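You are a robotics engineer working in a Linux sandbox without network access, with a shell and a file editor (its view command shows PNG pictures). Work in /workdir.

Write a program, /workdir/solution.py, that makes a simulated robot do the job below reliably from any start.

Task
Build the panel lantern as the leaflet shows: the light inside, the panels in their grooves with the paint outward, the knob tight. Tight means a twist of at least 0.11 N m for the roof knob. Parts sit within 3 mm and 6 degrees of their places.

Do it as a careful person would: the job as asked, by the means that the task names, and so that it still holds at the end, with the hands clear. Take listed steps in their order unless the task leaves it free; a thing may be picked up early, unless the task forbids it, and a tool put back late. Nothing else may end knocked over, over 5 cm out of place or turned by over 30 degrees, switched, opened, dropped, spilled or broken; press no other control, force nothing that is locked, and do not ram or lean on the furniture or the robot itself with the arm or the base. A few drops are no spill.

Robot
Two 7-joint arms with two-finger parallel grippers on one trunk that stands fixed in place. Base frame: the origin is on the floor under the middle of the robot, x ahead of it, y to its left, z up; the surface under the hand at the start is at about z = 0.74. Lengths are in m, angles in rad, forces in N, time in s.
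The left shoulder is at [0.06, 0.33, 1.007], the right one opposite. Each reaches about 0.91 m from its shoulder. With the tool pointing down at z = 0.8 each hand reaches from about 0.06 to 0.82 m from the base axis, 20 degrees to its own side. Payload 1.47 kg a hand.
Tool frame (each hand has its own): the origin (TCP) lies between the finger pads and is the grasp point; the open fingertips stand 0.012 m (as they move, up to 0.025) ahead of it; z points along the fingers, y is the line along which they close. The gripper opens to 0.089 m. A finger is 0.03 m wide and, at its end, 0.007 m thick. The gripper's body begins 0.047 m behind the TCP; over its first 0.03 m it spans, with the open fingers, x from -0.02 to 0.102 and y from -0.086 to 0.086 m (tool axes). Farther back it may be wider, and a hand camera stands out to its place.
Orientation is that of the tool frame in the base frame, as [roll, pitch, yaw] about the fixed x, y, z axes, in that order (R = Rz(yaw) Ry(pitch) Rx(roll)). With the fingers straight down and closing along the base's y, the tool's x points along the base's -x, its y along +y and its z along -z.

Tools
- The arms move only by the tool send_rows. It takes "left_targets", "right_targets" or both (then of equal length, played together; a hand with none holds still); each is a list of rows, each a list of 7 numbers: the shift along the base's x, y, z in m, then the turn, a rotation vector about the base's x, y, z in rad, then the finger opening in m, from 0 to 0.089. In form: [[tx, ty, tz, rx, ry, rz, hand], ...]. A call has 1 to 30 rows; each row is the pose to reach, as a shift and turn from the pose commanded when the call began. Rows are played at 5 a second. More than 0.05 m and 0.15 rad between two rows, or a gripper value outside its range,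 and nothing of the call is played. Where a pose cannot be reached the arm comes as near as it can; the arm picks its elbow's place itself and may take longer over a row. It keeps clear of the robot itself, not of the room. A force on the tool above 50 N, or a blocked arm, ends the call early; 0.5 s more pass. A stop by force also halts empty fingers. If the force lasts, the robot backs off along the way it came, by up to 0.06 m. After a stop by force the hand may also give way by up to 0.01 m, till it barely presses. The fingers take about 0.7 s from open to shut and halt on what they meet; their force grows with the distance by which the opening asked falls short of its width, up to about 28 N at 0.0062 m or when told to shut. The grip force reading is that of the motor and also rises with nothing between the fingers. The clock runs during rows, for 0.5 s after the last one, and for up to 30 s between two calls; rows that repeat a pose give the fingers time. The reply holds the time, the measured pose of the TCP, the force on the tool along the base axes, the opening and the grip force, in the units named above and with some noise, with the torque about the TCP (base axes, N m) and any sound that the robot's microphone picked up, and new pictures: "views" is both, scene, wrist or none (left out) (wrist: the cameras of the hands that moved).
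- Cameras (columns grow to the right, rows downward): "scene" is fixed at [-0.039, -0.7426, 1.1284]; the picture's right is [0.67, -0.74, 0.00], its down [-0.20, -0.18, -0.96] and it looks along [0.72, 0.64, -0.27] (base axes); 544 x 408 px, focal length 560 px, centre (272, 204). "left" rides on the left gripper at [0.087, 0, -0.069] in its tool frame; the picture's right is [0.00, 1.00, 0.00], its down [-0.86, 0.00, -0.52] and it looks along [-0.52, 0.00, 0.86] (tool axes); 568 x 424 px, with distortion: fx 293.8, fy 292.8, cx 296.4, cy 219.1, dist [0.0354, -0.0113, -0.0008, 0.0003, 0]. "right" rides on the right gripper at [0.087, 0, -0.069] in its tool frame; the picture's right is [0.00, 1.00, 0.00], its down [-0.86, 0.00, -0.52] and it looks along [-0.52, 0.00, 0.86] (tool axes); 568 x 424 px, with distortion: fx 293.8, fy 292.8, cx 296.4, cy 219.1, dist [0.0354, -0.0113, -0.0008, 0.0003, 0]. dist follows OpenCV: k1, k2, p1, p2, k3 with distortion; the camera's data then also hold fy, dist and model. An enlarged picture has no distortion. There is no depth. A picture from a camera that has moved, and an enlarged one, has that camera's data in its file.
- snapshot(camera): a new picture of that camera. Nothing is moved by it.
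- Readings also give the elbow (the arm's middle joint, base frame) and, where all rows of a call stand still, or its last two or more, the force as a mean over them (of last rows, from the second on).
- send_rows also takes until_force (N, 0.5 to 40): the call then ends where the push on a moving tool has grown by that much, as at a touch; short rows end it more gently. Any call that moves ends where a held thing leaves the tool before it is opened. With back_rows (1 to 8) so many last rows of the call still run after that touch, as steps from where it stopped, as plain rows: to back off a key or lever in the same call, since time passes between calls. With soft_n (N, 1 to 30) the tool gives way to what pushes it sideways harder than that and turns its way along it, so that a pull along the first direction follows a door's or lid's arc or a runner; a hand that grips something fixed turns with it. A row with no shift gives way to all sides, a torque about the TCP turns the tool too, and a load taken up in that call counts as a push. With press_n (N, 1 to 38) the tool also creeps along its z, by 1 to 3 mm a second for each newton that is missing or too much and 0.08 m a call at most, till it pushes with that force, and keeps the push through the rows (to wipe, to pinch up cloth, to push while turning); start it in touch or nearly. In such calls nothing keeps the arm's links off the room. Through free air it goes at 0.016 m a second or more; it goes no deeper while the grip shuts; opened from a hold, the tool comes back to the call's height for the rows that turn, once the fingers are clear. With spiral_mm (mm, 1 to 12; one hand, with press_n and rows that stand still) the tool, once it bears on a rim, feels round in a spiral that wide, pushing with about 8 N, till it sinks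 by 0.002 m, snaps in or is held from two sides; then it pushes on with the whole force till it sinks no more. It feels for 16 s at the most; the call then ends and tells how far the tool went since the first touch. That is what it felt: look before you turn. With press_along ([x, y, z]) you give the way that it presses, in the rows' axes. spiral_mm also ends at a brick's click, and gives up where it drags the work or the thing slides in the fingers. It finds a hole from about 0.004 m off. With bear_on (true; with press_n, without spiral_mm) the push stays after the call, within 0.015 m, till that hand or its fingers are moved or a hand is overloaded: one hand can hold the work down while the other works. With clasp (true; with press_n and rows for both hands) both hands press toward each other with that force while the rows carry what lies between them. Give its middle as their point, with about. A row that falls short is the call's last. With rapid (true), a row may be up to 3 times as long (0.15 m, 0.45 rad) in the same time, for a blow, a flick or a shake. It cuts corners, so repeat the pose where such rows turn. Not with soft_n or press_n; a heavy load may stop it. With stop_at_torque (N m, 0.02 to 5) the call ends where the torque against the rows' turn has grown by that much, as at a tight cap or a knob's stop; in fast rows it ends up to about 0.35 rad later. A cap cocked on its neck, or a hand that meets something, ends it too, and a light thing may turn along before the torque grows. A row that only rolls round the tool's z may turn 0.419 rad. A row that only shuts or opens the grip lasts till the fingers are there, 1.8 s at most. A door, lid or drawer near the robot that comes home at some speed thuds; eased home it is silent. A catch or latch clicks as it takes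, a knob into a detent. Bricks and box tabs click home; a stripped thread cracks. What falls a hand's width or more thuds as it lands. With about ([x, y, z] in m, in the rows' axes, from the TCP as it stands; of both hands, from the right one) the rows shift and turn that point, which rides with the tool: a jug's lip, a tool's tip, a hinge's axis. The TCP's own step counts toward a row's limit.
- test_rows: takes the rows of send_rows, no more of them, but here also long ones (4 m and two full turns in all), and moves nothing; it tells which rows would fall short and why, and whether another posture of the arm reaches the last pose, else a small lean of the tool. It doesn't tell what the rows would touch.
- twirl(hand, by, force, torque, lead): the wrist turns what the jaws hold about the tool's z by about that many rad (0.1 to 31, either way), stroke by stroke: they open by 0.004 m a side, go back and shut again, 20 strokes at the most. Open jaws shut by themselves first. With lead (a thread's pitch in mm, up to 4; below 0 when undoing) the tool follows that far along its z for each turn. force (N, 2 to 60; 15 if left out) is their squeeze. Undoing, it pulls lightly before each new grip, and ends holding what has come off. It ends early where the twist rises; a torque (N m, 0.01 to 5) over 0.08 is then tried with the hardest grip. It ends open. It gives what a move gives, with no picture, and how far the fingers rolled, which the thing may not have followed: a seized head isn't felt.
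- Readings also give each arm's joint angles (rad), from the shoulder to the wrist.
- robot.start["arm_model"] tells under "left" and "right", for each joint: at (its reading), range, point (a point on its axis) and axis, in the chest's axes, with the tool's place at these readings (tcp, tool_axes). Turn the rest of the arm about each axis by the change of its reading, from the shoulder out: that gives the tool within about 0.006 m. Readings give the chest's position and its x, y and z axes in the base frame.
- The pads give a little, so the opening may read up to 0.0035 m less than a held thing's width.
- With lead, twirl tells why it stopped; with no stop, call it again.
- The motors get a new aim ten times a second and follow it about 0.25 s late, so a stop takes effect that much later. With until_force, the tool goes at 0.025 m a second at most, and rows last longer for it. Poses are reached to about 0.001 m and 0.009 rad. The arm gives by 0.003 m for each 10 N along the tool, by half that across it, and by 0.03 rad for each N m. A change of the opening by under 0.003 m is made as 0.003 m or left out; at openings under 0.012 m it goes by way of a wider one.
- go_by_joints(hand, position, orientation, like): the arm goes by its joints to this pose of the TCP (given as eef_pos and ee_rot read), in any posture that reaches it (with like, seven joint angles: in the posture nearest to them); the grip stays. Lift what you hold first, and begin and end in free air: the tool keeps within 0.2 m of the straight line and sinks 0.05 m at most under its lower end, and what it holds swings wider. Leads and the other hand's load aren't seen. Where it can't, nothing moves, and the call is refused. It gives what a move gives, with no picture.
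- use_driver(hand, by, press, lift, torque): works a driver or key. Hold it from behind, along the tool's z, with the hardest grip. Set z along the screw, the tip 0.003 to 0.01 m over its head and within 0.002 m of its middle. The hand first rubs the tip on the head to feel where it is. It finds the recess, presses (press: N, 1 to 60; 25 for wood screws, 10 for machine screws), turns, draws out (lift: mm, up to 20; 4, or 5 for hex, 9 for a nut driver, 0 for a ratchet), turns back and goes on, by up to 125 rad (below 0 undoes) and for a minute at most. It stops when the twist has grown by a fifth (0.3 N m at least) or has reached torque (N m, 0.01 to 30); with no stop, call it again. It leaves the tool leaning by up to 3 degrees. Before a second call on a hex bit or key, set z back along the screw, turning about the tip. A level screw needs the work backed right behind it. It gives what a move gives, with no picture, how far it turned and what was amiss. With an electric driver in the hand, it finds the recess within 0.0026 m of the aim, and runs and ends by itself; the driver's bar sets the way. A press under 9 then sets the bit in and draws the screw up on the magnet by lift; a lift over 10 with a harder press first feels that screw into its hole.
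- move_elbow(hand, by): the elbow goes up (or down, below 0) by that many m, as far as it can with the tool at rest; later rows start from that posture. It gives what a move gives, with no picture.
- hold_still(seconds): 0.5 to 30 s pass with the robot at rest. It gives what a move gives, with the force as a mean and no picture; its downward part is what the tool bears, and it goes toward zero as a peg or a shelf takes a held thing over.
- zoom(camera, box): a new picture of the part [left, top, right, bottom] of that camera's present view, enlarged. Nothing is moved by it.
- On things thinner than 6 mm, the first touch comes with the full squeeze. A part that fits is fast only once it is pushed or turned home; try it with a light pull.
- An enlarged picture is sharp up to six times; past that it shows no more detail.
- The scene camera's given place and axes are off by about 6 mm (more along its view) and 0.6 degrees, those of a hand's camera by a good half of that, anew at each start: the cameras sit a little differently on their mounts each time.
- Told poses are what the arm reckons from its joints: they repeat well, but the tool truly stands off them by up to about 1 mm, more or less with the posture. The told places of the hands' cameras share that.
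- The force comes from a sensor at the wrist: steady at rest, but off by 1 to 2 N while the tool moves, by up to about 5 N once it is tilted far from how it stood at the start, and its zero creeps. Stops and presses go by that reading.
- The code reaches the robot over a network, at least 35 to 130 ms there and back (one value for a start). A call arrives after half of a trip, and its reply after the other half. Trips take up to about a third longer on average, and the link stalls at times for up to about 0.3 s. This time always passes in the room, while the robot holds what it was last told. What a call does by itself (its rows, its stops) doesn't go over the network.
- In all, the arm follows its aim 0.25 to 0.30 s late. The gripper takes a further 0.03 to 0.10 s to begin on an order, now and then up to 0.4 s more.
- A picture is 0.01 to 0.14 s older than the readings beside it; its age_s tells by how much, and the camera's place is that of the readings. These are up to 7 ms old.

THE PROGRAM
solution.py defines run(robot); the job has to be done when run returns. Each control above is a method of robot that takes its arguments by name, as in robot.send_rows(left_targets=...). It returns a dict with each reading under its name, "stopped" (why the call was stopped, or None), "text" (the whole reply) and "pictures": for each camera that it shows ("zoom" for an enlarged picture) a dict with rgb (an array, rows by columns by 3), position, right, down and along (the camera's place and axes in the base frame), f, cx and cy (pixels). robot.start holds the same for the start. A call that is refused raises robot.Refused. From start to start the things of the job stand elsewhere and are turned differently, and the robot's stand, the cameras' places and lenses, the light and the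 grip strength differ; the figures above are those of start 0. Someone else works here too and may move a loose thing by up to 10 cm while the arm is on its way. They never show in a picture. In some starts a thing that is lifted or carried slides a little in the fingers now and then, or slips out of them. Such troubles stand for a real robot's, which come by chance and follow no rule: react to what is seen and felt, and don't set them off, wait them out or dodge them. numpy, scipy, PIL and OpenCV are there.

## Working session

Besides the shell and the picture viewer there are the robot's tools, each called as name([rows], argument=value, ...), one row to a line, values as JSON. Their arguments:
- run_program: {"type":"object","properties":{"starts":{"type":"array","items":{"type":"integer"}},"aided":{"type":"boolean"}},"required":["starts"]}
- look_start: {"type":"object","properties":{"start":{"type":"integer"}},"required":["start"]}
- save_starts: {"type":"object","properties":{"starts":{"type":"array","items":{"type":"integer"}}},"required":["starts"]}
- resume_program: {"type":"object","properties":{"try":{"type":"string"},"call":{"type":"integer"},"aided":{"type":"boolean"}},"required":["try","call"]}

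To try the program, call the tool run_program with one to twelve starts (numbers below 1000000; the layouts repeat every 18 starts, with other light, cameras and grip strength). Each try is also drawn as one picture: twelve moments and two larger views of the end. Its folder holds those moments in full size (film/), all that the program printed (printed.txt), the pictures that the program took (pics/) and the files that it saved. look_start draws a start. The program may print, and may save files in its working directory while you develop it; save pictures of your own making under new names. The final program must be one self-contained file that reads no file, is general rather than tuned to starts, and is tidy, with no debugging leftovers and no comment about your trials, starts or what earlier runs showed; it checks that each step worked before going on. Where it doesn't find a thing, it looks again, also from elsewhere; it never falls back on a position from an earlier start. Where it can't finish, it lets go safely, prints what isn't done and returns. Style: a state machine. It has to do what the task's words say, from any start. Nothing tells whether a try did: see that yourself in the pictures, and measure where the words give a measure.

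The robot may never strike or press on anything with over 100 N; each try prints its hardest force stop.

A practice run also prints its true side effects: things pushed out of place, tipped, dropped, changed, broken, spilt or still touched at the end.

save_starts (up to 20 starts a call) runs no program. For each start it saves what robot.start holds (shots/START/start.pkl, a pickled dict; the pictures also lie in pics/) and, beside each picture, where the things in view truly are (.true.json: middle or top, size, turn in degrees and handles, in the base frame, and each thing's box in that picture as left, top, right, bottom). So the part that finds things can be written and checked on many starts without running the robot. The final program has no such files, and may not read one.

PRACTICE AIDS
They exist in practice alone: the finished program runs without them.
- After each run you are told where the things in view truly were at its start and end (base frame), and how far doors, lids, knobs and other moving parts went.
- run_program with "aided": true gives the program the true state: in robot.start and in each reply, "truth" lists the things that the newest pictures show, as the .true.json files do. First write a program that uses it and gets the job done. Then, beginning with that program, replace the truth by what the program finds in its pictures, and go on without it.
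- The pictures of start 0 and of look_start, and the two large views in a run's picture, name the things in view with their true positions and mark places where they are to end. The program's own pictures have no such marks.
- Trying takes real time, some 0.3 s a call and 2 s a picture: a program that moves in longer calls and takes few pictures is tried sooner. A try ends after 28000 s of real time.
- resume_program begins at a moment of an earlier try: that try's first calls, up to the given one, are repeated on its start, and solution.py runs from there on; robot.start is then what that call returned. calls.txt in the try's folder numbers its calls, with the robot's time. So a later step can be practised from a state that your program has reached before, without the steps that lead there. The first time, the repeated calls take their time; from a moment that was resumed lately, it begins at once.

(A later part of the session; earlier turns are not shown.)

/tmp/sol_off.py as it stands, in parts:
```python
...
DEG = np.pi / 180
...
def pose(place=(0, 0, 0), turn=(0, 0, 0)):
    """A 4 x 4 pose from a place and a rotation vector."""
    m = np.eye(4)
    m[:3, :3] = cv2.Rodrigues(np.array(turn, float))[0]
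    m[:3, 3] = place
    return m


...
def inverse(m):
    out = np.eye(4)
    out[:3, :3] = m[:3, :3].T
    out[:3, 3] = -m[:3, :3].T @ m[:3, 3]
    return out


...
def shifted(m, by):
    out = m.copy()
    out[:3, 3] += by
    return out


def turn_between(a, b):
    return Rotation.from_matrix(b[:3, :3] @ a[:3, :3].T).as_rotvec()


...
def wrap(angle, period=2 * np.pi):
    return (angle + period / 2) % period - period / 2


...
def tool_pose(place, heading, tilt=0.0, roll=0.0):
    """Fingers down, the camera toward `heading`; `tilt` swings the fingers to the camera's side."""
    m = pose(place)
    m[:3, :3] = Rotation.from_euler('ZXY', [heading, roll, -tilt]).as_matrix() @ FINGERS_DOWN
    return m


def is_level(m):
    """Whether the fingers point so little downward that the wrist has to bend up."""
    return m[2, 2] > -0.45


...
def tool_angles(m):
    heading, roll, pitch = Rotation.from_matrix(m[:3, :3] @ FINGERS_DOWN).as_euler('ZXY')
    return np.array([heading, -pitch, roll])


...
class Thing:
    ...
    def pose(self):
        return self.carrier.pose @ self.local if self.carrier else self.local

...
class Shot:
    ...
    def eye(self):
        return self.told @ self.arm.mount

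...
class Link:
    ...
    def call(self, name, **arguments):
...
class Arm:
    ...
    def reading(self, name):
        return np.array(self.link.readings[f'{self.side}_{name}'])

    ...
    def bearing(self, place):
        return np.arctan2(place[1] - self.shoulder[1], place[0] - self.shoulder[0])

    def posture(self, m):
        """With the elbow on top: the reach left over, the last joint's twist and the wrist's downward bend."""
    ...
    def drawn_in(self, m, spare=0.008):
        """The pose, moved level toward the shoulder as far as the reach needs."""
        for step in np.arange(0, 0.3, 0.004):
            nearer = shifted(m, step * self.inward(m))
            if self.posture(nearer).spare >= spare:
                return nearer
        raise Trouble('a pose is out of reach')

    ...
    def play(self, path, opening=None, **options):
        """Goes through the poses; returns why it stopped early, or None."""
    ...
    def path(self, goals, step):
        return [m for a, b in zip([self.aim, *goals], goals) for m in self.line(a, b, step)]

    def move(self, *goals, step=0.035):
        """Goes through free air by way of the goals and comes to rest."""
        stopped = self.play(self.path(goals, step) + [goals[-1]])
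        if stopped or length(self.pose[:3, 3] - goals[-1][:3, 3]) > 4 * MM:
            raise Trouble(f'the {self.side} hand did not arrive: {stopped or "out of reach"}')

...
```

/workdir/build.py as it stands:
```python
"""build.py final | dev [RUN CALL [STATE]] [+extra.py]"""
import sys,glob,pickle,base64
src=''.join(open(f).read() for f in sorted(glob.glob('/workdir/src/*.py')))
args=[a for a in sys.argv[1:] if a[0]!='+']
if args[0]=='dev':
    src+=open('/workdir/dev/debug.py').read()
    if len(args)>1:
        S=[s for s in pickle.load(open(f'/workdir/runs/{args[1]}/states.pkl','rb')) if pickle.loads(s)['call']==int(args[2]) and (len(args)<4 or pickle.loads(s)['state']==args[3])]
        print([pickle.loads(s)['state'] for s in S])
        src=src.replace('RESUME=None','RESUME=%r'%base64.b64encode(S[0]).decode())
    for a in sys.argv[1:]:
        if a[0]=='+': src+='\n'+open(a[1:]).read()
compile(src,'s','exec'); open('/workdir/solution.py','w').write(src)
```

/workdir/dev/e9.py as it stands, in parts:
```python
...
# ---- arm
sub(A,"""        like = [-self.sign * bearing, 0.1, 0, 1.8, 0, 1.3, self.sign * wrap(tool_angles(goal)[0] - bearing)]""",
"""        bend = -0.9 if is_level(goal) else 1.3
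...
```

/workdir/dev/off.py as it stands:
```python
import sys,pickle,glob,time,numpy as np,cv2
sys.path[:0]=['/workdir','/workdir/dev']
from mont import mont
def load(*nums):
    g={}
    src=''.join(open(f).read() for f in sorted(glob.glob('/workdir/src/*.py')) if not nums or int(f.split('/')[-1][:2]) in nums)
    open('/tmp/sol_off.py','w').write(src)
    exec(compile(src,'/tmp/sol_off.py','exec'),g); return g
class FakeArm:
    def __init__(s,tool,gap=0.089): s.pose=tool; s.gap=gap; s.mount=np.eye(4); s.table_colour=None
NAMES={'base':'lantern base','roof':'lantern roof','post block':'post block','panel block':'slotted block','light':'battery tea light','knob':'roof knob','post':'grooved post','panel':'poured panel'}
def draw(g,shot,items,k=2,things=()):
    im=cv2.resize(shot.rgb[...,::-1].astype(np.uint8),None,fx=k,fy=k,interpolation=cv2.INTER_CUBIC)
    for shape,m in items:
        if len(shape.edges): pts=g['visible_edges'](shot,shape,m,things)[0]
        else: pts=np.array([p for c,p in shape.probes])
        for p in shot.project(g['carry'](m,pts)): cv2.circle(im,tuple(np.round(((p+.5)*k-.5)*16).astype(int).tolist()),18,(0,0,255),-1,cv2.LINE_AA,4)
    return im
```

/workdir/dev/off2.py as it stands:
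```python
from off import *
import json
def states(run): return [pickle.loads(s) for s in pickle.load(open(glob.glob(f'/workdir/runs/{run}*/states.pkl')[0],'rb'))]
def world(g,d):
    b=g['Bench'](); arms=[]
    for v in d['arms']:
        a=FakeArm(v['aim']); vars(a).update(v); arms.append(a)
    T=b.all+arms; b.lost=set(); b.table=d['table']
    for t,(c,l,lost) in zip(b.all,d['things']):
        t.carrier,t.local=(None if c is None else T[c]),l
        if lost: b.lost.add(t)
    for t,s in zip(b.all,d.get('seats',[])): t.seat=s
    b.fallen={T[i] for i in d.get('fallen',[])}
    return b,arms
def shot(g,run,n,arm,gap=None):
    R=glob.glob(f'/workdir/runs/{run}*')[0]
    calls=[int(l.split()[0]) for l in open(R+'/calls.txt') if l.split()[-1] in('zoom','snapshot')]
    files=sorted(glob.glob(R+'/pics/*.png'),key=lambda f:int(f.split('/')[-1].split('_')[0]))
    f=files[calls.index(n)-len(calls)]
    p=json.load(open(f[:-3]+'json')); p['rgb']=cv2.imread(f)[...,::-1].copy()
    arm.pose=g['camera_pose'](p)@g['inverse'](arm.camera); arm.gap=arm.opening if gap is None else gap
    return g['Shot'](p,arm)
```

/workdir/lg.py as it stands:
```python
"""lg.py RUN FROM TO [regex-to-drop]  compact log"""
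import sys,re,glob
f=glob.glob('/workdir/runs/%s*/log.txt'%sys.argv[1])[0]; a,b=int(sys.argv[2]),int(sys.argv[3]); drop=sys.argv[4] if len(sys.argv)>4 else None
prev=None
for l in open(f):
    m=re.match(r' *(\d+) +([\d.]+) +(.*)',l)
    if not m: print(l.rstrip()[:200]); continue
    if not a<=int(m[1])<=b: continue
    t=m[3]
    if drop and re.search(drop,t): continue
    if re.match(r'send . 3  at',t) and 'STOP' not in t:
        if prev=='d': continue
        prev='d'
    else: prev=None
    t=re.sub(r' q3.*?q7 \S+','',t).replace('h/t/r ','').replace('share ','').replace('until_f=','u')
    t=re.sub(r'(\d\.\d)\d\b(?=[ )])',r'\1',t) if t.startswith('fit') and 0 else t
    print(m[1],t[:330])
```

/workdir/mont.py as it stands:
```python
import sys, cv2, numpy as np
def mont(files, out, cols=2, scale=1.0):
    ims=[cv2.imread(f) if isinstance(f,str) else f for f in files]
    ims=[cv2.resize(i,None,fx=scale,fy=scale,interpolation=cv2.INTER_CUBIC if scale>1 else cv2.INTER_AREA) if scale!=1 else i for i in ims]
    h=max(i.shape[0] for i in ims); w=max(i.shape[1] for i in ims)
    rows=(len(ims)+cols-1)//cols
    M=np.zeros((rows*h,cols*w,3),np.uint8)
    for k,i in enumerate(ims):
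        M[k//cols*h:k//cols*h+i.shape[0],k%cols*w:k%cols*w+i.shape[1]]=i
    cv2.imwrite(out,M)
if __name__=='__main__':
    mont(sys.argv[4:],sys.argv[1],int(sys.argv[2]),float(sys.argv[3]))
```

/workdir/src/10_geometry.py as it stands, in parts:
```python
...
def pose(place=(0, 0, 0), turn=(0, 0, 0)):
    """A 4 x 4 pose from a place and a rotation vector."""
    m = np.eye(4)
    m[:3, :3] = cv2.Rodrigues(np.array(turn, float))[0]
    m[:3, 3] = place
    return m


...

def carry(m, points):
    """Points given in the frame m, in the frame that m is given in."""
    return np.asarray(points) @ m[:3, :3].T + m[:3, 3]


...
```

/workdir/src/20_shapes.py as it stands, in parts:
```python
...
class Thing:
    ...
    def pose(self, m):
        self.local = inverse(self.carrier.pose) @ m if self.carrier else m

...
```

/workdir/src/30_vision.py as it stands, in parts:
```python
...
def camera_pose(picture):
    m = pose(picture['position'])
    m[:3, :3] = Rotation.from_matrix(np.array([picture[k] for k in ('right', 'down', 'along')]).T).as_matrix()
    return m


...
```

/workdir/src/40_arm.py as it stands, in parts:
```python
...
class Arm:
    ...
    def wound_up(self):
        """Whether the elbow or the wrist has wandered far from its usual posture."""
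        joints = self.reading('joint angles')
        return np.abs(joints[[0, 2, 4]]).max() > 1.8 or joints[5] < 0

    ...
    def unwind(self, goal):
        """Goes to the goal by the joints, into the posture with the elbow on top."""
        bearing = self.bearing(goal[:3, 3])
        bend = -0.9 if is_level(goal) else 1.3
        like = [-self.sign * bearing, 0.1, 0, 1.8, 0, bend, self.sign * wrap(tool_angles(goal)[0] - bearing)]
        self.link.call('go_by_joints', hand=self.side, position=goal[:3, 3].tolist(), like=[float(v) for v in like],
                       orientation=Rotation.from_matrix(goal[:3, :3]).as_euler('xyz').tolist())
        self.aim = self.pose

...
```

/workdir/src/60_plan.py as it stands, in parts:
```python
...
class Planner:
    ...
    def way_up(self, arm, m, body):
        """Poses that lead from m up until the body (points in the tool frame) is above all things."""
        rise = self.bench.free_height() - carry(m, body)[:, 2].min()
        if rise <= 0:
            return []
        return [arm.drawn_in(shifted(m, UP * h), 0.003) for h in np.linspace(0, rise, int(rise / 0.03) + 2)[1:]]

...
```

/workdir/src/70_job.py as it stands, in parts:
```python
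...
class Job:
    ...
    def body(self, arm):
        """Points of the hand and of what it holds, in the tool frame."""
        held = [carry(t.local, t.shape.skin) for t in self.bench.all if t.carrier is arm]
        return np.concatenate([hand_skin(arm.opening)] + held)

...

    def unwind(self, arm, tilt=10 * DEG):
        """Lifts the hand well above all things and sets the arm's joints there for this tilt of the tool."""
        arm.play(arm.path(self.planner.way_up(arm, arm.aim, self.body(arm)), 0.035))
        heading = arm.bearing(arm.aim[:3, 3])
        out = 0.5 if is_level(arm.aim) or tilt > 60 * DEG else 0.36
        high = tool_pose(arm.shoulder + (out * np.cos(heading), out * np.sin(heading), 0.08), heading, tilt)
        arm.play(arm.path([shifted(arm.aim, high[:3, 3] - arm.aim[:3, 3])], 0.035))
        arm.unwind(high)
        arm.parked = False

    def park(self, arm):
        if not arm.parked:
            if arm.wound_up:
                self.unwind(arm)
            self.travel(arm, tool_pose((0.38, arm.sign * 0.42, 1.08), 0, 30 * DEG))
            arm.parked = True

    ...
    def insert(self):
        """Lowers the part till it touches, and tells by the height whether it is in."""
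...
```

View /tmp/a.png

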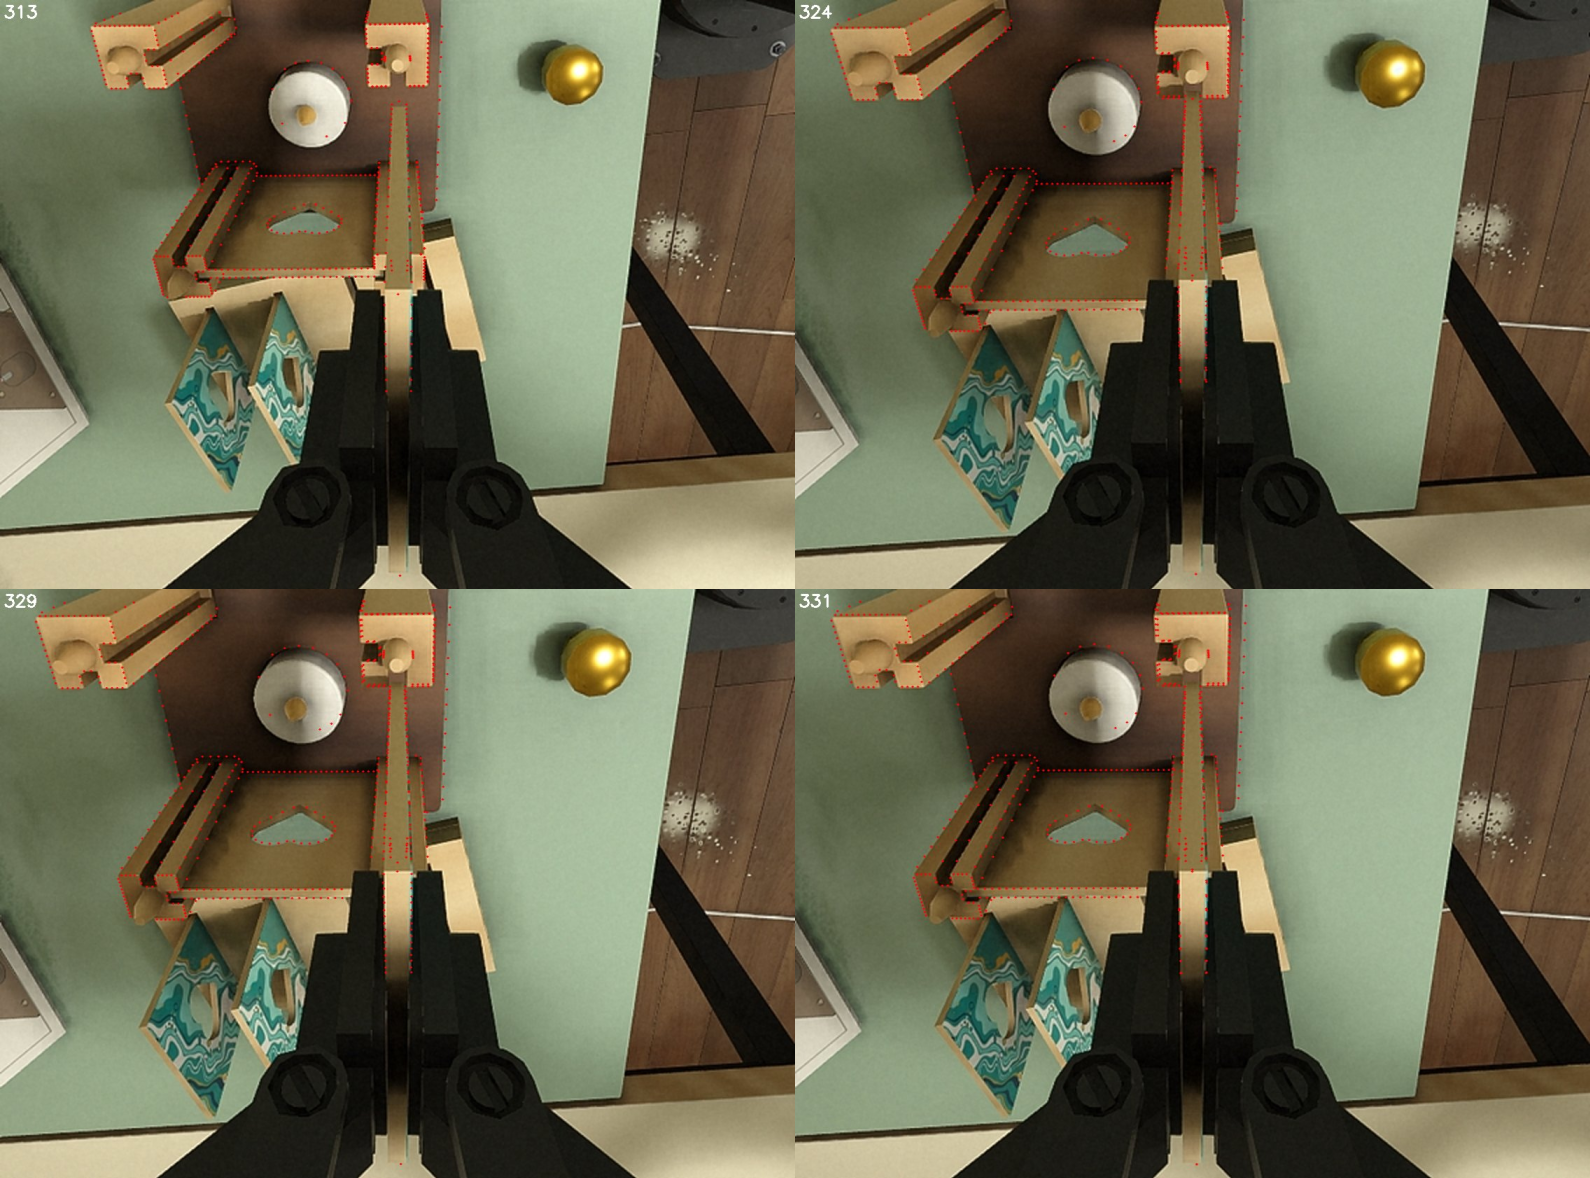

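```bash
cd /workdir/dev && python3 - <<'E'
from off2 import *
for d in states('023_start0')[10:75:6]:
    R=d['things'][0][1][:3,:3]; print(d['call'],d['state'],'%.1e'%np.abs(R@R.T-np.eye(3)).max())
E
cd ..; python3 lg.py 023_start0 475 545 'fit|send . 3 ' | cut -c1-170
```

```text
54 ARRANGE 3.3e-16
77 CHECK 2.2e-15
111 CHECK 1.4e-13
139 ALIGN 2.3e-12
160 SURVEY 7.2e-11
183 INSERT 5.8e-10
206 CHOOSE 9.3e-09
235 CHOOSE 5.9e-07
273 CHOOSE 3.8e-05
332 INSERT 1.9e-02
370 HUNT 1.9e-02
476 send r 4  at 497.1 22.1 929.6 102.6 -5.0 0.0 F [ 0.8 -0.6  0.2] Tz -0.03 gap 88.8 
477 HUNT panel 2 
477 ARRANGE panel 2 
477 CHOOSE panel 2 
478 send r 14  at 442.9 -18.0 932.1 12.2 30.0 0.1 F [ 1.3 -0.5  0.5] Tz 0.05 gap 88.8 
480 send r 14  at 380.3 -420.3 1079.4 0.2 29.9 0.2 F [ 1.2 -0.3  0.5] Tz 0.03 gap 88.8 
481 send l 11  at 486.1 142.5 914.1 -50.7 30.0 0.3 F [-1.3 -0.4  1. ] Tz 0.11 gap 88.4 
483 PICK panel 2 left panel try 0
484 send l 11  at 578.2 124.5 901.4 8.7 -7.1 -0.0 F [-0.3  0.6  0.6] Tz 0.03 gap 85.5 
485 send l 10 u6 at 578.5 124.9 860.6 8.6 -7.1 -0.0 F [-0.2  0.7  0.6] Tz 0.02 gap 85.5 
487 send l 9 u6 at 577.3 125.5 819.8 8.6 -7.1 -0.0 F [-0.4  0.2  0.6] Tz 0.03 gap 85.5 
488 send l 5 u3 at 577.7 125.6 815.6 8.6 -7.0 -0.0 F [-0.3  0.2  0.5] Tz 0.03 gap 85.5 
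489 send l 2  at 577.2 125.6 820.8 8.6 -7.0 -0.0 F [-0.4  0.   0.6] Tz 0.01 gap 85.5 
490 send l 1  at 577.3 125.6 820.8 8.6 -7.0 -0.0 F [-0.3  0.2  0.6] Tz 0.02 gap 74.4 
491 send l 4  at 577.5 125.0 842.5 8.6 -7.0 -0.0 F [-0.6  0.2  0.4] Tz 0.02 gap 74.4 
491 ALIGN panel 2 left panel try 0
492 send l 7  at 537.3 117.9 960.6 8.6 -10.2 0.2 F [-0.3  0.   0.8] Tz 0.01 gap 74.4 
494 send l 26 u4 at 536.6 117.3 915.9 8.7 -10.3 0.2 F [-0.4  0.4  0.4] Tz 0.03 gap 27.9 STOP row 11 (left hand): the held thing left the tool; the comma
494 TROUBLE the left hand lost what it held
494 RECOVER panel 2 left panel try 0
494 SURVEY panel 2 
495 send l 7  at 510.1 130.1 1110.3 -0.0 30.1 -0.2 F [-0.1  0.6  1.1] Tz -0.03 gap 0.0 
497 send r 8  at 509.7 -250.1 1109.4 0.3 29.9 0.2 F [ 0.9 -0.6  0.2] Tz 0.03 gap 88.8 
498 HUNT panel 2 
499 send r 8  at 380.6 -419.9 1079.6 0.3 29.9 0.1 F [ 1.3 -0.5  0.3] Tz 0.03 gap 88.8 
500 send l 7  at 495.7 135.8 934.3 -24.0 24.8 -0.1 F [-1.1  0.1  1.4] Tz 0.05 gap 88.8 
504 send l 4  at 532.3 119.8 929.5 -23.9 24.8 -0.1 F [-1.1 -0.1  1.3] Tz 0.06 gap 88.8 
508 send l 4  at 511.4 172.6 934.1 -24.1 25.0 0.0 F [-0.6 -0.2  1.3] Tz 0.05 gap 88.8 
510 send l 12  at 620.8 196.7 930.6 51.9 -5.1 0.2 F [-0.1  0.2  0.8] Tz 0.02 gap 88.8 
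514 send l 4  at 640.3 222.6 906.5 51.9 -5.1 0.3 F [-0.1  0.4  0.9] Tz 0.02 gap 88.8 
518 send l 4  at 589.1 221.9 931.0 52.0 -5.0 0.0 F [-0.3  0.3  1. ] Tz 0.02 gap 88.8 
519 HUNT panel 2 
519 ARRANGE panel 2 
519 CHOOSE panel 2 
519 PICK panel 2 left panel try 0
521 send l 18 u6 at 592.2 160.2 821.2 40.6 -10.1 -0.0 F [-0.3 -0.1  0.6] Tz 0.02 gap 86.1 
523 send l 9 u6 at 591.8 160.9 780.7 40.6 -10.1 -0.0 F [-0.2  0.3  1. ] Tz 0.03 gap 86.1 
524 send l 5 u3 at 592.2 160.8 778.5 40.5 -10.0 -0.2 F [-0.9  0.3  2. ] Tz 0.02 gap 86.1 STOP row 5 (left hand): the force on the tool changed by as much
525 send l 2  at 592.1 160.6 782.1 40.6 -10.0 -0.0 F [0.  0.  0.9] Tz 0.01 gap 86.1 
526 send l 1  at 591.4 160.6 782.8 40.5 -10.2 -0.4 F [-1.2 -1.   3.3] Tz -0.03 gap 74.4 
527 send l 4  at 591.5 161.1 804.5 40.5 -10.1 -0.2 F [-0.3  0.   0.5] Tz 0.01 gap 74.4 
527 ALIGN panel 2 left panel try 0
528 send l 4  at 591.2 161.0 913.3 40.6 -10.2 -0.1 F [-0.5 -0.3  0.1] Tz 0.02 gap 74.4 
529 send l 6  at 535.5 178.1 1086.3 40.6 -10.2 -0.1 F [ 0.2 -0.3  0. ] Tz 0.01 gap 74.4 
529 TROUBLE go_by_joints was refused: it found no way there; nothing moved
529 RECOVER panel 2 left panel try 0
530 send l 1  at 535.7 178.2 1086.7 40.7 -10.1 -0.2 F [-0.5  0.1  0.6] Tz 0.03 gap 74.4 
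530 ALIGN panel 2 left panel try 0
531 send l 1  at 535.7 178.2 1086.7 40.7 -10.1 -0.2 F [-0.5 -0.1  0.5] Tz 0.02 gap 74.4 
531 TROUBLE go_by_joints was refused: it found no way there; nothing moved
531 RECOVER panel 2 left panel try 0
532 send l 1  at 535.7 178.2 1086.7 40.7 -10.1 -0.2 F [-0.6 -0.3  0.6] Tz 0.02 gap 74.4 
532 ALIGN panel 2 left panel try 0
533 send l 8  at 499.1 260.1 913.8 -8.8 -0.2 -0.3 F [-0.1  0.5  0.8] Tz 0.02 gap 74.4 
535 send l 30 u4 at 499.7 259.5 777.4 -8.7 0.8 1.2 F [-0.1  0.4  0.8] Tz 0.02 gap 74.4 
536 INSERT panel 2 left panel try 0
537 send l 12 u3 at 499.6 259.4 766.4 -8.7 0.8 1.2 F [-0.2  0.3  0.8] Tz 0.02 gap 74.4 STOP row 8 (left hand): the force on the tool changed by as much
537 RESULT panel try 0 RELEASE off x 0.06..0.06 y -8.58..-8.52 left -2.4
537 RELEASE panel 2 left panel try 0
538 send l 1  at 499.6 259.4 766.4 -8.7 0.8 1.2 F [-0.1  0.2  1. ] Tz 0.02 gap 88.4 
539 send l 4  at 499.7 259.2 792.4 -8.7 0.8 1.2 F [-0.2  0.5  1.2] Tz 0.01 gap 88.4 
539 HUNT panel 2 
540 send l 9  at 455.8 265.9 935.2 -8.9 24.9 -0.0 F [-0.6  0.6  1.3] Tz -0.01 gap 88.4 
544 send l 4  at 495.2 260.1 930.8 -8.9 24.8 -0.0 F [-0.6  0.3  1. ] Tz 0.01 gap 88.4 
```

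```bash
cd /workdir && python3 - <<'E'
import sys; sys.path.insert(0,'dev'); from ed import *
sub(G,'''def carry(m, points):''','''def squared_up(m):
    """The pose with its axes set exactly square, so that rounding errors do not grow."""
    return pose(m[:3, 3], Rotation.from_matrix(m[:3, :3]).as_rotvec())


def carry(m, points):''')
sub(S,"self.local = inverse(self.carrier.pose) @ m if self.carrier else m","self.local = squared_up(inverse(self.carrier.pose) @ m if self.carrier else m)")
sub(V,"""    m = pose(picture['position'])
    m[:3, :3] = Rotation.from_matrix(np.array([picture[k] for k in ('right', 'down', 'along')]).T).as_matrix()
    return m
""","""    m = np.eye(4)
    m[:3] = np.array([picture[k] for k in ('right', 'down', 'along', 'position')]).T
    return squared_up(m)
""")
E
python3 mont.py /tmp/a.png 2 0.6 runs/023_start0/ov_486.jpg runs/023_start0/ov_493.jpg; python3 lg.py 023_start0 486 493 'send' | cut -c1-150 | head -12
cat > dev/x6.py <<'E'
def run(robot):
    j=_J[0]=Job(robot); a=j.arms[0]; j.bench.lost=set(j.bench.all)
    a.unwind(a.drawn_in(tool_pose((0.51,0.13,1.11),0,30*DEG)))
    def rep(t):
        print(t,np.round(a.pose[:3,3],3),np.degrees(tool_angles(a.pose)).round(),a.reading('joint angles').round(2),'bend %.2f'%a.posture(a.pose).bend,a.reading('elbow'))
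    def go(m,bend):
        b=a.bearing(m[:3,3]); like=[-a.sign*b,0.1,0,1.8,0,bend,a.sign*wrap(tool_angles(m)[0]-b)]
        try: j.link.call('go_by_joints',hand='left',position=m[:3,3].tolist(),like=[float(v) for v in like],orientation=Rotation.from_matrix(m[:3,:3]).as_euler('xyz').tolist()); a.aim=a.pose; rep('ok')
        except Trouble as t: print('refused',np.degrees(tool_angles(m)).round())
    h=-0.3; P=a.shoulder+(0.5*np.cos(h),0.5*np.sin(h),0.08)
    for seq in ((10,90),(10,50,90),(10,35,60,85),(10,60,100)):
        print('seq',seq)
        for t in seq:
            m=tool_pose(P,h,t*DEG); go(m,a.posture(m).bend)
    try:
        a.move(tool_pose((0.6,0.15,1.0),-0.3,90*DEG)); rep('rows')
        a.move(tool_pose((0.6,0.15,0.92),-0.3,90*DEG)); rep('rows')
        a.move(tool_pose(P,h,90*DEG)); rep('rows')
        a.move(tool_pose(P,h,10*DEG)); rep('rows back')
        go(tool_pose(P,h,10*DEG),1.3)
        a.move(tool_pose(P,h,90*DEG)); rep('rows to level')
        a.move(tool_pose((0.6,0.15,0.92),-0.3,90*DEG)); rep('rows')
    except Trouble as t: print(t); rep('x')
E
python3 build.py dev +dev/x6.py
```

```text
486 fit panel block [486] 0.50 n 16 d (-0.39 0.06 0.00 | 0.00 0.00 0.01) at 603.6 129.1 740.0  T -0.6 -0.1 0.0 y0 t0
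486 fit panel [486] 0.90 n 118 d (-0.62 -1.10 -0.45 | 0.02 -0.09 -0.02) at 580.5 126.2 747.3  T -0.3 0.0 0.7 y0 t3
486 fit panel [486] 0.90 n 118 d (-0.62 -0.94 -0.52 | -1.19 -0.09 -0.03) at 580.7 126.2 747.2  T -0.3 0.0 0.8 y0 t3
486 fit panel [486] 0.90 n 118 d (-0.62 -1.28 -0.39 | 1.21 -0.09 -0.02) at 580.3 126.1 747.4  T -0.2 0.0 0.6 y0 t3
486 fit panel [486] 0.90 n 118 d (-0.63 -0.79 -0.59 | -2.41 -0.08 -0.04) at 580.8 126.2 747.2  T -0.3 0.0 0.9 y0 t3
486 fit panel [486] 0.91 n 118 d (-0.61 -1.52 -0.30 | 2.34 -0.10 -0.02) at 580.1 126.1 747.5  T -0.2 0.1 0.5 y0 t3
486 fit panel [486] 0.90 n 118 d (-0.65 -0.63 -0.66 | -3.62 -0.06 -0.04) at 581.0 126.3 747.1  T -0.3 0.0 1.0 y0 t3
486 fit panel [486] 0.48 n 120 d (-0.36 -1.69 0.19 | 0.68 1.15 -1.43) at 579.9 125.8 748.1  T -2.5 0.9 -0.0 y2 t3
491 ALIGN panel 2 left panel try 0
493 fit panel [493] 0.88 n 115 d (-0.26 0.42 0.17 | 0.19 -0.19 0.06) at 536.8 118.3 887.3  T 0.2 -0.3 0.7 y0 t0
493 fit panel [493] 0.87 n 114 d (1.74 0.42 0.17 | 0.19 -0.22 0.10) at 536.8 118.3 887.3  T 0.2 -0.4 0.7 y0 t0
493 fit panel [493] 0.88 n 112 d (-2.26 0.42 0.16 | 0.19 -0.17 0.01) at 536.8 118.3 887.3  T 0.2 -0.3 0.7 y0 t0
```

View /tmp/a.png

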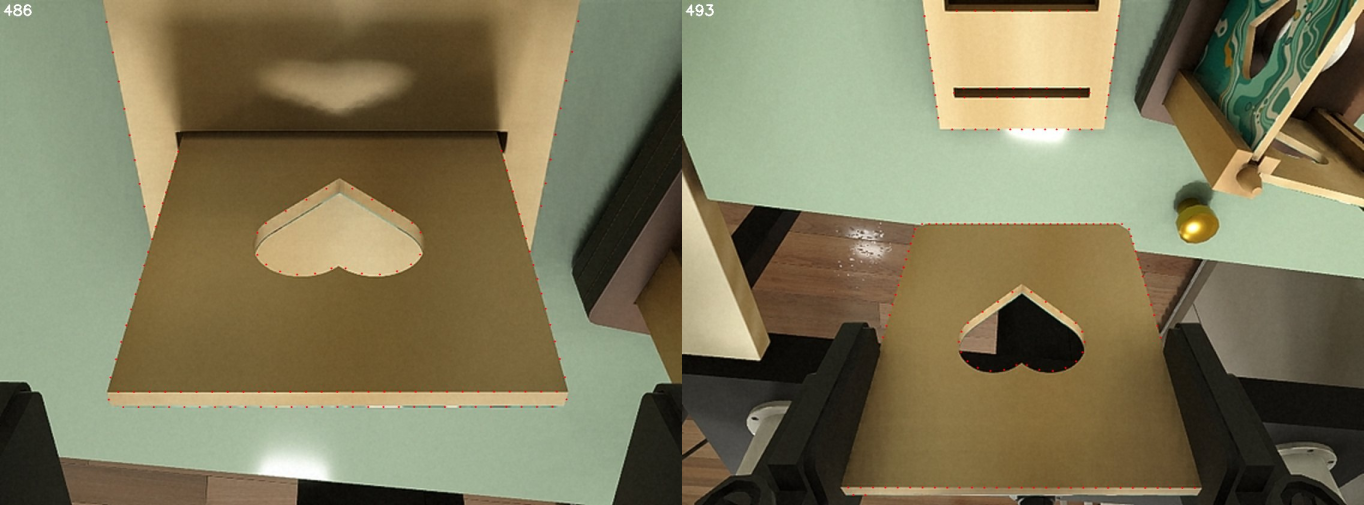

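run_program(starts=[0], aided=true)

```text
start 0: the program ran to its end; ended at 51 s after 20 calls; force stops 0; side effects: none; picture: runs/024_start0/film.png
truly, at the start (base frame, m): lantern base middle [0.704, -0.036, 0.751], turned 178.0 degrees; battery tea light middle [0.614, 0.244, 0.758], turned 39.0 degrees; grooved post middle [0.673, -0.194, 0.806], turned -82.0 degrees; grooved post middle [0.681, -0.253, 0.806], turned 98.0 degrees; grooved post middle [0.733, -0.186, 0.806], turned 8.0 degrees; grooved post middle [0.741, -0.245, 0.806], turned -172.0 degrees; poured panel middle [0.537, 0.118, 0.792], turned -81.0 degrees; poured panel middle [0.584, 0.126, 0.792], turned -81.0 degrees; poured panel middle [0.626, 0.133, 0.792], turned -81.0 degrees; poured panel middle [0.673, 0.14, 0.792], turned -81.0 degrees; lantern roof middle [0.657, -0.386, 0.76], turned 26.0 degrees; roof knob middle [0.549, -0.041, 0.754], turned -74.0 degrees; slotted block middle [0.605, 0.129, 0.751], turned -81.0 degrees; post block middle [0.707, -0.22, 0.752], turned -82.0 degrees
truly, at the end (base frame, m): lantern base middle [0.704, -0.036, 0.751], turned 178.0 degrees; battery tea light middle [0.614, 0.244, 0.758], turned 39.0 degrees; grooved post middle [0.673, -0.194, 0.806], turned -82.0 degrees; grooved post middle [0.681, -0.253, 0.806], turned 98.0 degrees; grooved post middle [0.733, -0.186, 0.806], turned 8.0 degrees; grooved post middle [0.741, -0.245, 0.806], turned -172.0 degrees; poured panel middle [0.537, 0.118, 0.792], turned -81.0 degrees; poured panel middle [0.584, 0.126, 0.792], turned -81.0 degrees; poured panel middle [0.626, 0.133, 0.792], turned -81.0 degrees; poured panel middle [0.673, 0.14, 0.792], turned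 -81.0 degrees; lantern roof middle [0.657, -0.386, 0.76], turned 26.0 degrees; roof knob middle [0.549, -0.041, 0.754], turned -74.0 degrees; slotted block middle [0.605, 0.129, 0.751], turned -81.0 degrees; lantern leaflet middle [0.899, 0.0, 0.873], turned -91.0 degrees; post block middle [0.707, -0.22, 0.752], turned -82.0 degrees
seq (10, 90)
ok [0.537 0.182 1.087] [-17.  10.   0.] [ 0.29 -0.07  0.01  1.83 -0.    1.21  0.  ] bend 1.21 [0.0891 0.321  1.3031]
ok [0.537 0.182 1.087] [-17.  90.  -0.] [-0.98  1.29  1.82  2.69  0.31 -1.42 -1.42] bend -1.19 [0.257  0.5329 1.0991]
seq (10, 50, 90)
ok [0.538 0.183 1.087] [-17.  10.   0.] [ 0.22 -0.08  0.07  1.83  0.01  1.21 -0.01] bend 1.21 [0.0879 0.3198 1.3028]
ok [0.538 0.182 1.088] [-17.  50.  -0.] [-0.14 -0.46  0.47  2.49  0.65  0.23 -0.48] bend 0.17 [-0.0239  0.294   1.29  ]
ok [0.538 0.182 1.088] [-17.  90.  -0.] [-0.98  1.29  1.82  2.69  0.32 -1.42 -1.43] bend -1.18 [0.257  0.5328 1.0988]
seq (10, 35, 60, 85)
ok [0.537 0.182 1.088] [-17.  10.  -0.] [ 0.2  -0.07  0.09  1.83  0.01  1.21 -0.01] bend 1.21 [0.089  0.3189 1.3029]
ok [0.538 0.182 1.087] [-17.  35.  -0.] [-0.17 -0.38  0.43  2.29  0.3   0.61 -0.22] bend 0.59 [-1.0000e-04  2.9690e-01  1.2971e+00]
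ok [0.538 0.183 1.087] [-17.  60.  -0.] [ 0.3  -0.39  0.14  2.59  0.74 -0.13 -0.62] bend -0.14 [-0.0041  0.342   1.2971]
ok [0.538 0.182 1.087] [-17.  85.  -0.] [ 2.07 -1.06 -1.28  2.69  0.48 -1.29 -1.24] bend -1.02 [0.223  0.5239 1.1631]
seq (10, 60, 100)
ok [0.538 0.183 1.086] [-17.  10.  -0.] [ 0.35 -0.07 -0.05  1.83  0.    1.21  0.  ] bend 1.21 [0.0898 0.3221 1.3029]
ok [0.537 0.181 1.087] [-17.  60.  -0.] [ 0.32 -0.39  0.13  2.6   0.73 -0.14 -0.61] bend -0.14 [-0.004   0.3438  1.2972]
refused [-17. 100.   0.]
rows [0.6  0.15 1.  ] [-17.  90.   0.] [ 0.97  0.59 -0.7   2.48  0.05 -1.36  0.36] bend -1.05 [0.1989 0.188  1.2291]
rows [0.601 0.151 0.92 ] [-17.  90.  -0.] [ 0.87  0.87 -0.58  2.38  0.15 -1.52  0.43] bend -1.17 [0.245  0.1569 1.1629]
rows [0.538 0.183 1.087] [-17.  90.  -0.] [ 1.12  0.   -0.82  2.75  0.   -1.19  0.  ] bend -1.18 [0.1112 0.3129 1.2999]
rows back [0.539 0.183 1.087] [-17.  10.   0.] [-0.69 -0.12  0.94  1.82  0.11  1.22 -0.08] bend 1.22 [0.0841 0.295  1.302 ]
ok [0.538 0.182 1.087] [-17.  10.  -0.] [ 0.26 -0.08  0.04  1.83  0.    1.21  0.  ] bend 1.21 [0.0893 0.3201 1.3028]
rows to level [0.538 0.182 1.087] [-17.  90.   0.] [ 0.33  0.   -0.03  2.76  0.01 -1.18 -0.  ] bend -1.18 [0.11   0.314  1.2999]
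rows [0.601 0.15  0.92 ] [-17.  90.   0.] [ 0.34  0.75 -0.    2.37  0.04 -1.55  0.  ] bend -1.17 [0.285  0.2499 1.1851]
```

```bash
cd /workdir && cat > dev/x6.py <<'E'
def run(robot):
    j=_J[0]=Job(robot); a=j.arms[0]
    h=-0.3; P=a.shoulder+(0.5*np.cos(h),0.5*np.sin(h),0.08)
    a.unwind(tool_pose(P,h,10*DEG)); a.move(tool_pose(P,h,80*DEG))
    first=True
    for x,y,hd in ((0.53,0.12,10),(0.53,0.2,-30),(0.62,0.12,10),(0.62,0.12,-30),(0.7,0.12,-15)):
        o=''
        for t in (60,70,80,90):
            path=a.path([tool_pose((x,y,0.95),hd*DEG,t*DEG),tool_pose((x,y,0.8),hd*DEG,t*DEG)],0.035)
            rows=[[*map(float,(p-a.aim)[:3,3]),*map(float,turn_between(a.aim,p)),0.05] for p in path]
            r=robot.test_rows(left_targets=rows)
            print(x,y,hd,t,len(rows),r['text'].replace('\n',' ')[:260])
E
python3 build.py dev +dev/x6.py
```

```text
(no output)
```

run_program(starts=[0], aided=true)

```text
start 0: the program ran to its end; ended at 9 s after 22 calls; force stops 0; side effects: none; picture: runs/025_start0/film.png
truly, at the start (base frame, m): lantern base middle [0.704, -0.036, 0.751], turned 178.0 degrees; battery tea light middle [0.614, 0.244, 0.758], turned 39.0 degrees; grooved post middle [0.673, -0.194, 0.806], turned -82.0 degrees; grooved post middle [0.681, -0.253, 0.806], turned 98.0 degrees; grooved post middle [0.733, -0.186, 0.806], turned 8.0 degrees; grooved post middle [0.741, -0.245, 0.806], turned -172.0 degrees; poured panel middle [0.537, 0.118, 0.792], turned -81.0 degrees; poured panel middle [0.584, 0.126, 0.792], turned -81.0 degrees; poured panel middle [0.626, 0.133, 0.792], turned -81.0 degrees; poured panel middle [0.673, 0.14, 0.792], turned -81.0 degrees; lantern roof middle [0.657, -0.386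, 0.76], turned 26.0 degrees; roof knob middle [0.549, -0.041, 0.754], turned -74.0 degrees; slotted block middle [0.605, 0.129, 0.751], turned -81.0 degrees; post block middle [0.707, -0.22, 0.752], turned -82.0 degrees
truly, at the end (base frame, m): lantern base middle [0.704, -0.036, 0.751], turned 178.0 degrees; battery tea light middle [0.614, 0.244, 0.758], turned 39.0 degrees; grooved post middle [0.673, -0.194, 0.806], turned -82.0 degrees; grooved post middle [0.681, -0.253, 0.806], turned 98.0 degrees; grooved post middle [0.733, -0.186, 0.806], turned 8.0 degrees; grooved post middle [0.741, -0.245, 0.806], turned -172.0 degrees; poured panel middle [0.537, 0.118, 0.792], turned -81.0 degrees; poured panel middle [0.584, 0.126, 0.792], turned -81.0 degrees; poured panel middle [0.626, 0.133, 0.792], turned -81.0 degrees; poured panel middle [0.673, 0.14, 0.792], turned -81.0 degrees; lantern roof middle [0.657, -0.386, 0.76], turned 26.0 degrees; roof knob middle [0.549, -0.041, 0.754], turned -74.0 degrees; slotted block middle [0.605, 0.129, 0.751], turned -81.0 degrees; post block middle [0.707, -0.22, 0.752], turned -82.0 degrees
0.53 0.12 10 60 10 every row is in reach
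0.53 0.12 10 70 10 every row is in reach
0.53 0.12 10 80 10 every row is in reach
0.53 0.12 10 90 10 every row is in reach
0.53 0.2 -30 60 9 every row is in reach
0.53 0.2 -30 70 9 every row is in reach
0.53 0.2 -30 80 9 every row is in reach
0.53 0.2 -30 90 9 every row is in reach
0.62 0.12 10 60 10 every row is in reach
0.62 0.12 10 70 10 every row is in reach
0.62 0.12 10 80 10 every row is in reach
0.62 0.12 10 90 10 every row is in reach
0.62 0.12 -30 60 10 every row is in reach
0.62 0.12 -30 70 10 every row is in reach
0.62 0.12 -30 80 10 every row is in reach
0.62 0.12 -30 90 10 every row is in reach
0.7 0.12 -15 60 12 every row is in reach
0.7 0.12 -15 70 12 every row is in reach
0.7 0.12 -15 80 12 every row is in reach
0.7 0.12 -15 90 12 every row is in reach
```

```bash
cd /workdir && python3 - <<'E'
import sys; sys.path.insert(0,'dev'); from ed import *
cut(J,"    def unwind(self, arm, tilt=10 * DEG):","    def park(self, arm):",'''    def unwind(self, arm, tilt=10 * DEG):
        """Lifts the hand well above all things, sets the arm's joints there, and gives the tool this tilt."""
        arm.parked = False
        arm.play(arm.path(self.planner.way_up(arm, arm.aim, self.body(arm)), 0.035))
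        heading = arm.bearing(arm.aim[:3, 3])
        out = 0.5 if is_level(arm.aim) or tilt > 60 * DEG else 0.36
        high = tool_pose(arm.shoulder + (out * np.cos(heading), out * np.sin(heading), 0.08), heading, 10 * DEG)
        way = [shifted(arm.aim, high[:3, 3] - arm.aim[:3, 3])]
        if is_level(arm.aim):
            way += [tool_pose(high[:3, 3], heading, tool_angles(arm.aim)[1]), high]
        arm.play(arm.path(way, 0.035))
        arm.unwind(high)
        arm.move(tool_pose(high[:3, 3], heading, tilt))

''')
sub(A,"""        bend = -0.9 if is_level(goal) else 1.3
        like = [-self.sign * bearing, 0.1, 0, 1.8, 0, bend, ""","""        like = [-self.sign * bearing, 0.1, 0, 1.8, 0, 1.3, """)
E
python3 build.py dev
```

```text
(no output)
```

run_program(starts=[4,5], aided=true)

```text
start 4: the program ran to its end; ended at 1436 s after 959 calls; force stops 0; side effects: none; picture: runs/026_start4/film.png
truly, at the start (base frame, m): lantern base middle [0.698, -0.075, 0.751], turned -70.0 degrees; battery tea light middle [0.524, 0.0, 0.758], turned 5.0 degrees; grooved post middle [0.706, -0.298, 0.806], turned -87.0 degrees; grooved post middle [0.709, -0.358, 0.806], turned 93.0 degrees; grooved post middle [0.766, -0.295, 0.806], turned 3.0 degrees; grooved post middle [0.769, -0.354, 0.806], turned -177.0 degrees; poured panel middle [0.635, 0.147, 0.792], turned -103.0 degrees; poured panel middle [0.681, 0.137, 0.792], turned -103.0 degrees; poured panel middle [0.722, 0.127, 0.792], turned -103.0 degrees; poured panel middle [0.768, 0.117, 0.792], turned -103.0 degrees; lantern roof middle [0.586, -0.309, 0.76], turned -87.0 degrees; roof knob middle [0.502, -0.149, 0.754], turned 77.0 degrees; slotted block middle [0.701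, 0.132, 0.751], turned -103.0 degrees
truly, at the end (base frame, m): lantern base middle [0.608, -0.017, 0.751], turned -65.0 degrees; grooved post middle [0.629, 0.04, 0.806], turned -155.0 degrees; grooved post middle [0.551, 0.004, 0.806], turned -65.0 degrees; grooved post middle [0.587, -0.074, 0.806], turned 25.0 degrees; grooved post middle [0.665, -0.038, 0.806], turned 115.0 degrees; poured panel middle [0.59, 0.023, 0.806], turned -156.0 degrees; poured panel middle [0.569, -0.035, 0.806], turned -66.0 degrees; poured panel middle [0.626, -0.056, 0.806], turned 25.0 degrees; poured panel middle [0.647, 0.001, 0.806], turned -66.0 degrees; lantern roof middle [0.607, -0.017, 0.872], turned -66.0 degrees; roof knob middle [0.607, -0.017, 0.895], turned 70.0 degrees
INSERT: the post does not go in
INSERT: the post does not go in
PICK: the knob is not where it was
CHOOSE: go_by_joints was refused: it found no way there; nothing moved
The lantern is built.

start 5: the program ran to its end; ended at 939 s after 657 calls; force stops 0; side effects: none; picture: runs/026_start5/film.png
truly, at the start (base frame, m): lantern base middle [0.601, -0.025, 0.751], turned 39.0 degrees; battery tea light middle [0.747, 0.016, 0.758], turned -132.0 degrees; grooved post middle [0.657, -0.255, 0.806], turned -83.0 degrees; grooved post middle [0.664, -0.314, 0.806], turned 97.0 degrees; grooved post middle [0.717, -0.248, 0.806], turned 7.0 degrees; grooved post middle [0.724, -0.307, 0.806], turned -173.0 degrees; poured panel middle [0.557, 0.193, 0.792], turned -97.0 degrees; poured panel middle [0.604, 0.187, 0.792], turned -97.0 degrees; poured panel middle [0.646, 0.182, 0.792], turned -97.0 degrees; poured panel middle [0.693, 0.176, 0.792], turned -97.0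 degrees; lantern roof middle [0.524, -0.356, 0.76], turned 118.0 degrees; roof knob middle [0.557, -0.204, 0.754], turned -72.0 degrees; slotted block middle [0.625, 0.185, 0.751], turned -97.0 degrees
truly, at the end (base frame, m): lantern base middle [0.596, -0.019, 0.751], turned 36.0 degrees; battery tea light middle [0.596, -0.02, 0.774], turned -96.0 degrees; grooved post middle [0.606, 0.041, 0.806], turned -144.0 degrees; grooved post middle [0.536, -0.009, 0.806], turned -54.0 degrees; grooved post middle [0.587, -0.079, 0.806], turned 36.0 degrees; grooved post middle [0.657, -0.029, 0.806], turned 126.0 degrees; poured panel middle [0.571, 0.016, 0.806], turned -145.0 degrees; poured panel middle [0.607, 0.113, 0.756], turned -101.0 degrees; poured panel middle [0.561, -0.043, 0.806], turned -54.0 degrees; poured panel middle [0.622, -0.053, 0.806], turned 36.0 degrees; lantern roof middle [0.524, -0.356, 0.76], turned 118.0 degrees; roof knob middle [0.557, -0.204, 0.754], turned -72.0 degrees
ALIGN: the base is not where it was
GAUGE: the panel does not touch down where it should
GAUGE: the panel does not touch down where it should
CHOOSE: the panel is not where it was
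CHOOSE: there is no way to take the panel
CHOOSE: there is no way to take the panel
CHOOSE: there is no way to take the panel
CHOOSE: there is no way to take the panel
CHOOSE: there is no way to take the panel
CHOOSE: there is no way to take the panel
CHOOSE: there is no way to take the panel
Not done: panel 4, the roof, the knob.
```

```bash
cd /workdir; grep -E 'RESULT|TROUBLE|CHOOSE|PICK|SCREW' runs/026_start4/log.txt | sed 's/  */ /g; s/off x//' | awk '{$2=""; print}' | cut -c1-90 | grep -v CHOOSE
```

```text
28  PICK the light left light try 0
41  RESULT light try 0 RELEASE -0.22..-0.16 y -0.12..-0.06 left 1.1
56  PICK the light left light try 0
68  RESULT light try 0 RELEASE -0.36..-0.23 y -0.30..-0.17 left 0.7
76  PICK post 1 right post try 0
107  RESULT post try 0 RELEASE 0.23..0.24 y -0.32..-0.32 left 0.2
115  PICK post 2 right post try 0
150  RESULT post try 1 GAUGE -0.07..-0.01 y -0.01..0.05 left 15.2
190  RESULT post try 2 ALIGN -0.14..-0.06 y 0.02..0.09 left 12.8
198  RESULT post try 3 ALIGN -0.73..-0.64 y 0.04..0.13 left 13.7
212  RESULT post try 4 ALIGN 0.48..0.59 y -0.37..-0.26 left 13.0
219  RESULT post try 5 ALIGN 0.01..0.09 y -0.58..-0.50 left 12.8
228  RESULT post try 6 ALIGN -0.08..-0.01 y 0.45..0.51 left 13.7
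246  RESULT post try 7 ALIGN -0.80..-0.74 y -0.60..-0.54 left 12.8
262  RESULT post try 8 ALIGN 0.98..1.12 y 0.36..0.49 left 13.5
284  RESULT post try 9 ALIGN -0.53..-0.52 y 0.31..0.32 left 13.7
295  RESULT post try 10 ALIGN 0.74..0.78 y -0.56..-0.51 left 13.1
321  RESULT post try 11 ALIGN -1.04..-0.94 y -0.14..-0.04 left 13.4
343  TROUBLE the post does not go in
352  RESULT post try 1 GAUGE 0.20..0.27 y -0.22..-0.14 left 14.0
364  RESULT post try 2 ALIGN 0.20..0.30 y 0.03..0.13 left 13.6
374  RESULT post try 3 ALIGN -0.39..-0.29 y 0.08..0.18 left 14.2
390  RESULT post try 4 ALIGN 0.23..0.30 y -0.12..-0.05 left 13.5
408  RESULT post try 5 ALIGN 0.08..0.18 y -0.43..-0.34 left 13.2
419  RESULT post try 6 ALIGN -0.23..-0.18 y 0.67..0.72 left 14.1
429  RESULT post try 7 ALIGN -0.82..-0.74 y -0.41..-0.33 left 13.2
446  RESULT post try 8 ALIGN 1.05..1.10 y 0.12..0.17 left 14.4
479  RESULT post try 9 ALIGN -0.29..-0.25 y 0.68..0.73 left 13.9
498  RESULT post try 10 ALIGN 0.38..0.51 y -0.36..-0.22 left 13.4
513  RESULT post try 11 ALIGN -1.08..-1.04 y 0.02..0.06 left 13.7
528  TROUBLE the post does not go in
534  RESULT post try 0 RELEASE -0.74..-0.70 y 0.11..0.14 left -0.4
538  PICK post 2 right post try 0
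549  RESULT post try 1 GAUGE -0.08..-0.04 y 0.12..0.16 left 12.5
565  RESULT post try 2 ALIGN -0.10..-0.03 y -0.08..-0.01 left 12.6
577  RESULT post try 3 ALIGN 0.13..0.15 y 0.33..0.35 left 12.8
590  RESULT post try 3 RELEASE 0.01..0.08 y -0.51..-0.44 left 0.4
598  PICK post 3 right post try 0
624  RESULT post try 0 RELEASE -0.27..-0.17 y 0.03..0.14 left -0.2
634  PICK post 4 right post try 0
680  RESULT post try 0 RELEASE 0.17..0.33 y 0.05..0.20 left -0.3
689  PICK panel 1 left panel try 0
709  RESULT panel try 0 RELEASE 0.07..0.08 y -0.30..-0.27 left -0.9
716  PICK panel 2 left panel try 0
742  RESULT panel try 0 RELEASE -0.07..-0.07 y 0.17..0.31 left -0.8
749  PICK panel 3 left panel try 0
792  RESULT panel try 0 RELEASE 0.05..0.06 y 0.06..0.20 left -0.5
799  PICK panel 4 left panel try 0
834  RESULT panel try 0 RELEASE 0.13..0.14 y -0.17..0.07 left 0.3
839  PICK panel 4 left panel try 0
891  RESULT panel try 0 RELEASE 0.28..0.29 y 0.00..0.22 left 0.3
898  PICK the roof right roof try 0
912  RESULT roof try 0 RELEASE -0.40..0.09 y 0.42..0.91 left 0.1
918  PICK the knob left knob try 0
922  TROUBLE the knob is not where it was
927  TROUBLE go_by_joints was refused: it found no way there; nothing moved
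937  PICK the knob right knob try 0
952  RESULT knob try 0 SCREW -0.12..-0.06 y -0.25..-0.19 left 8.3
952  SCREW the knob right knob try 0
```

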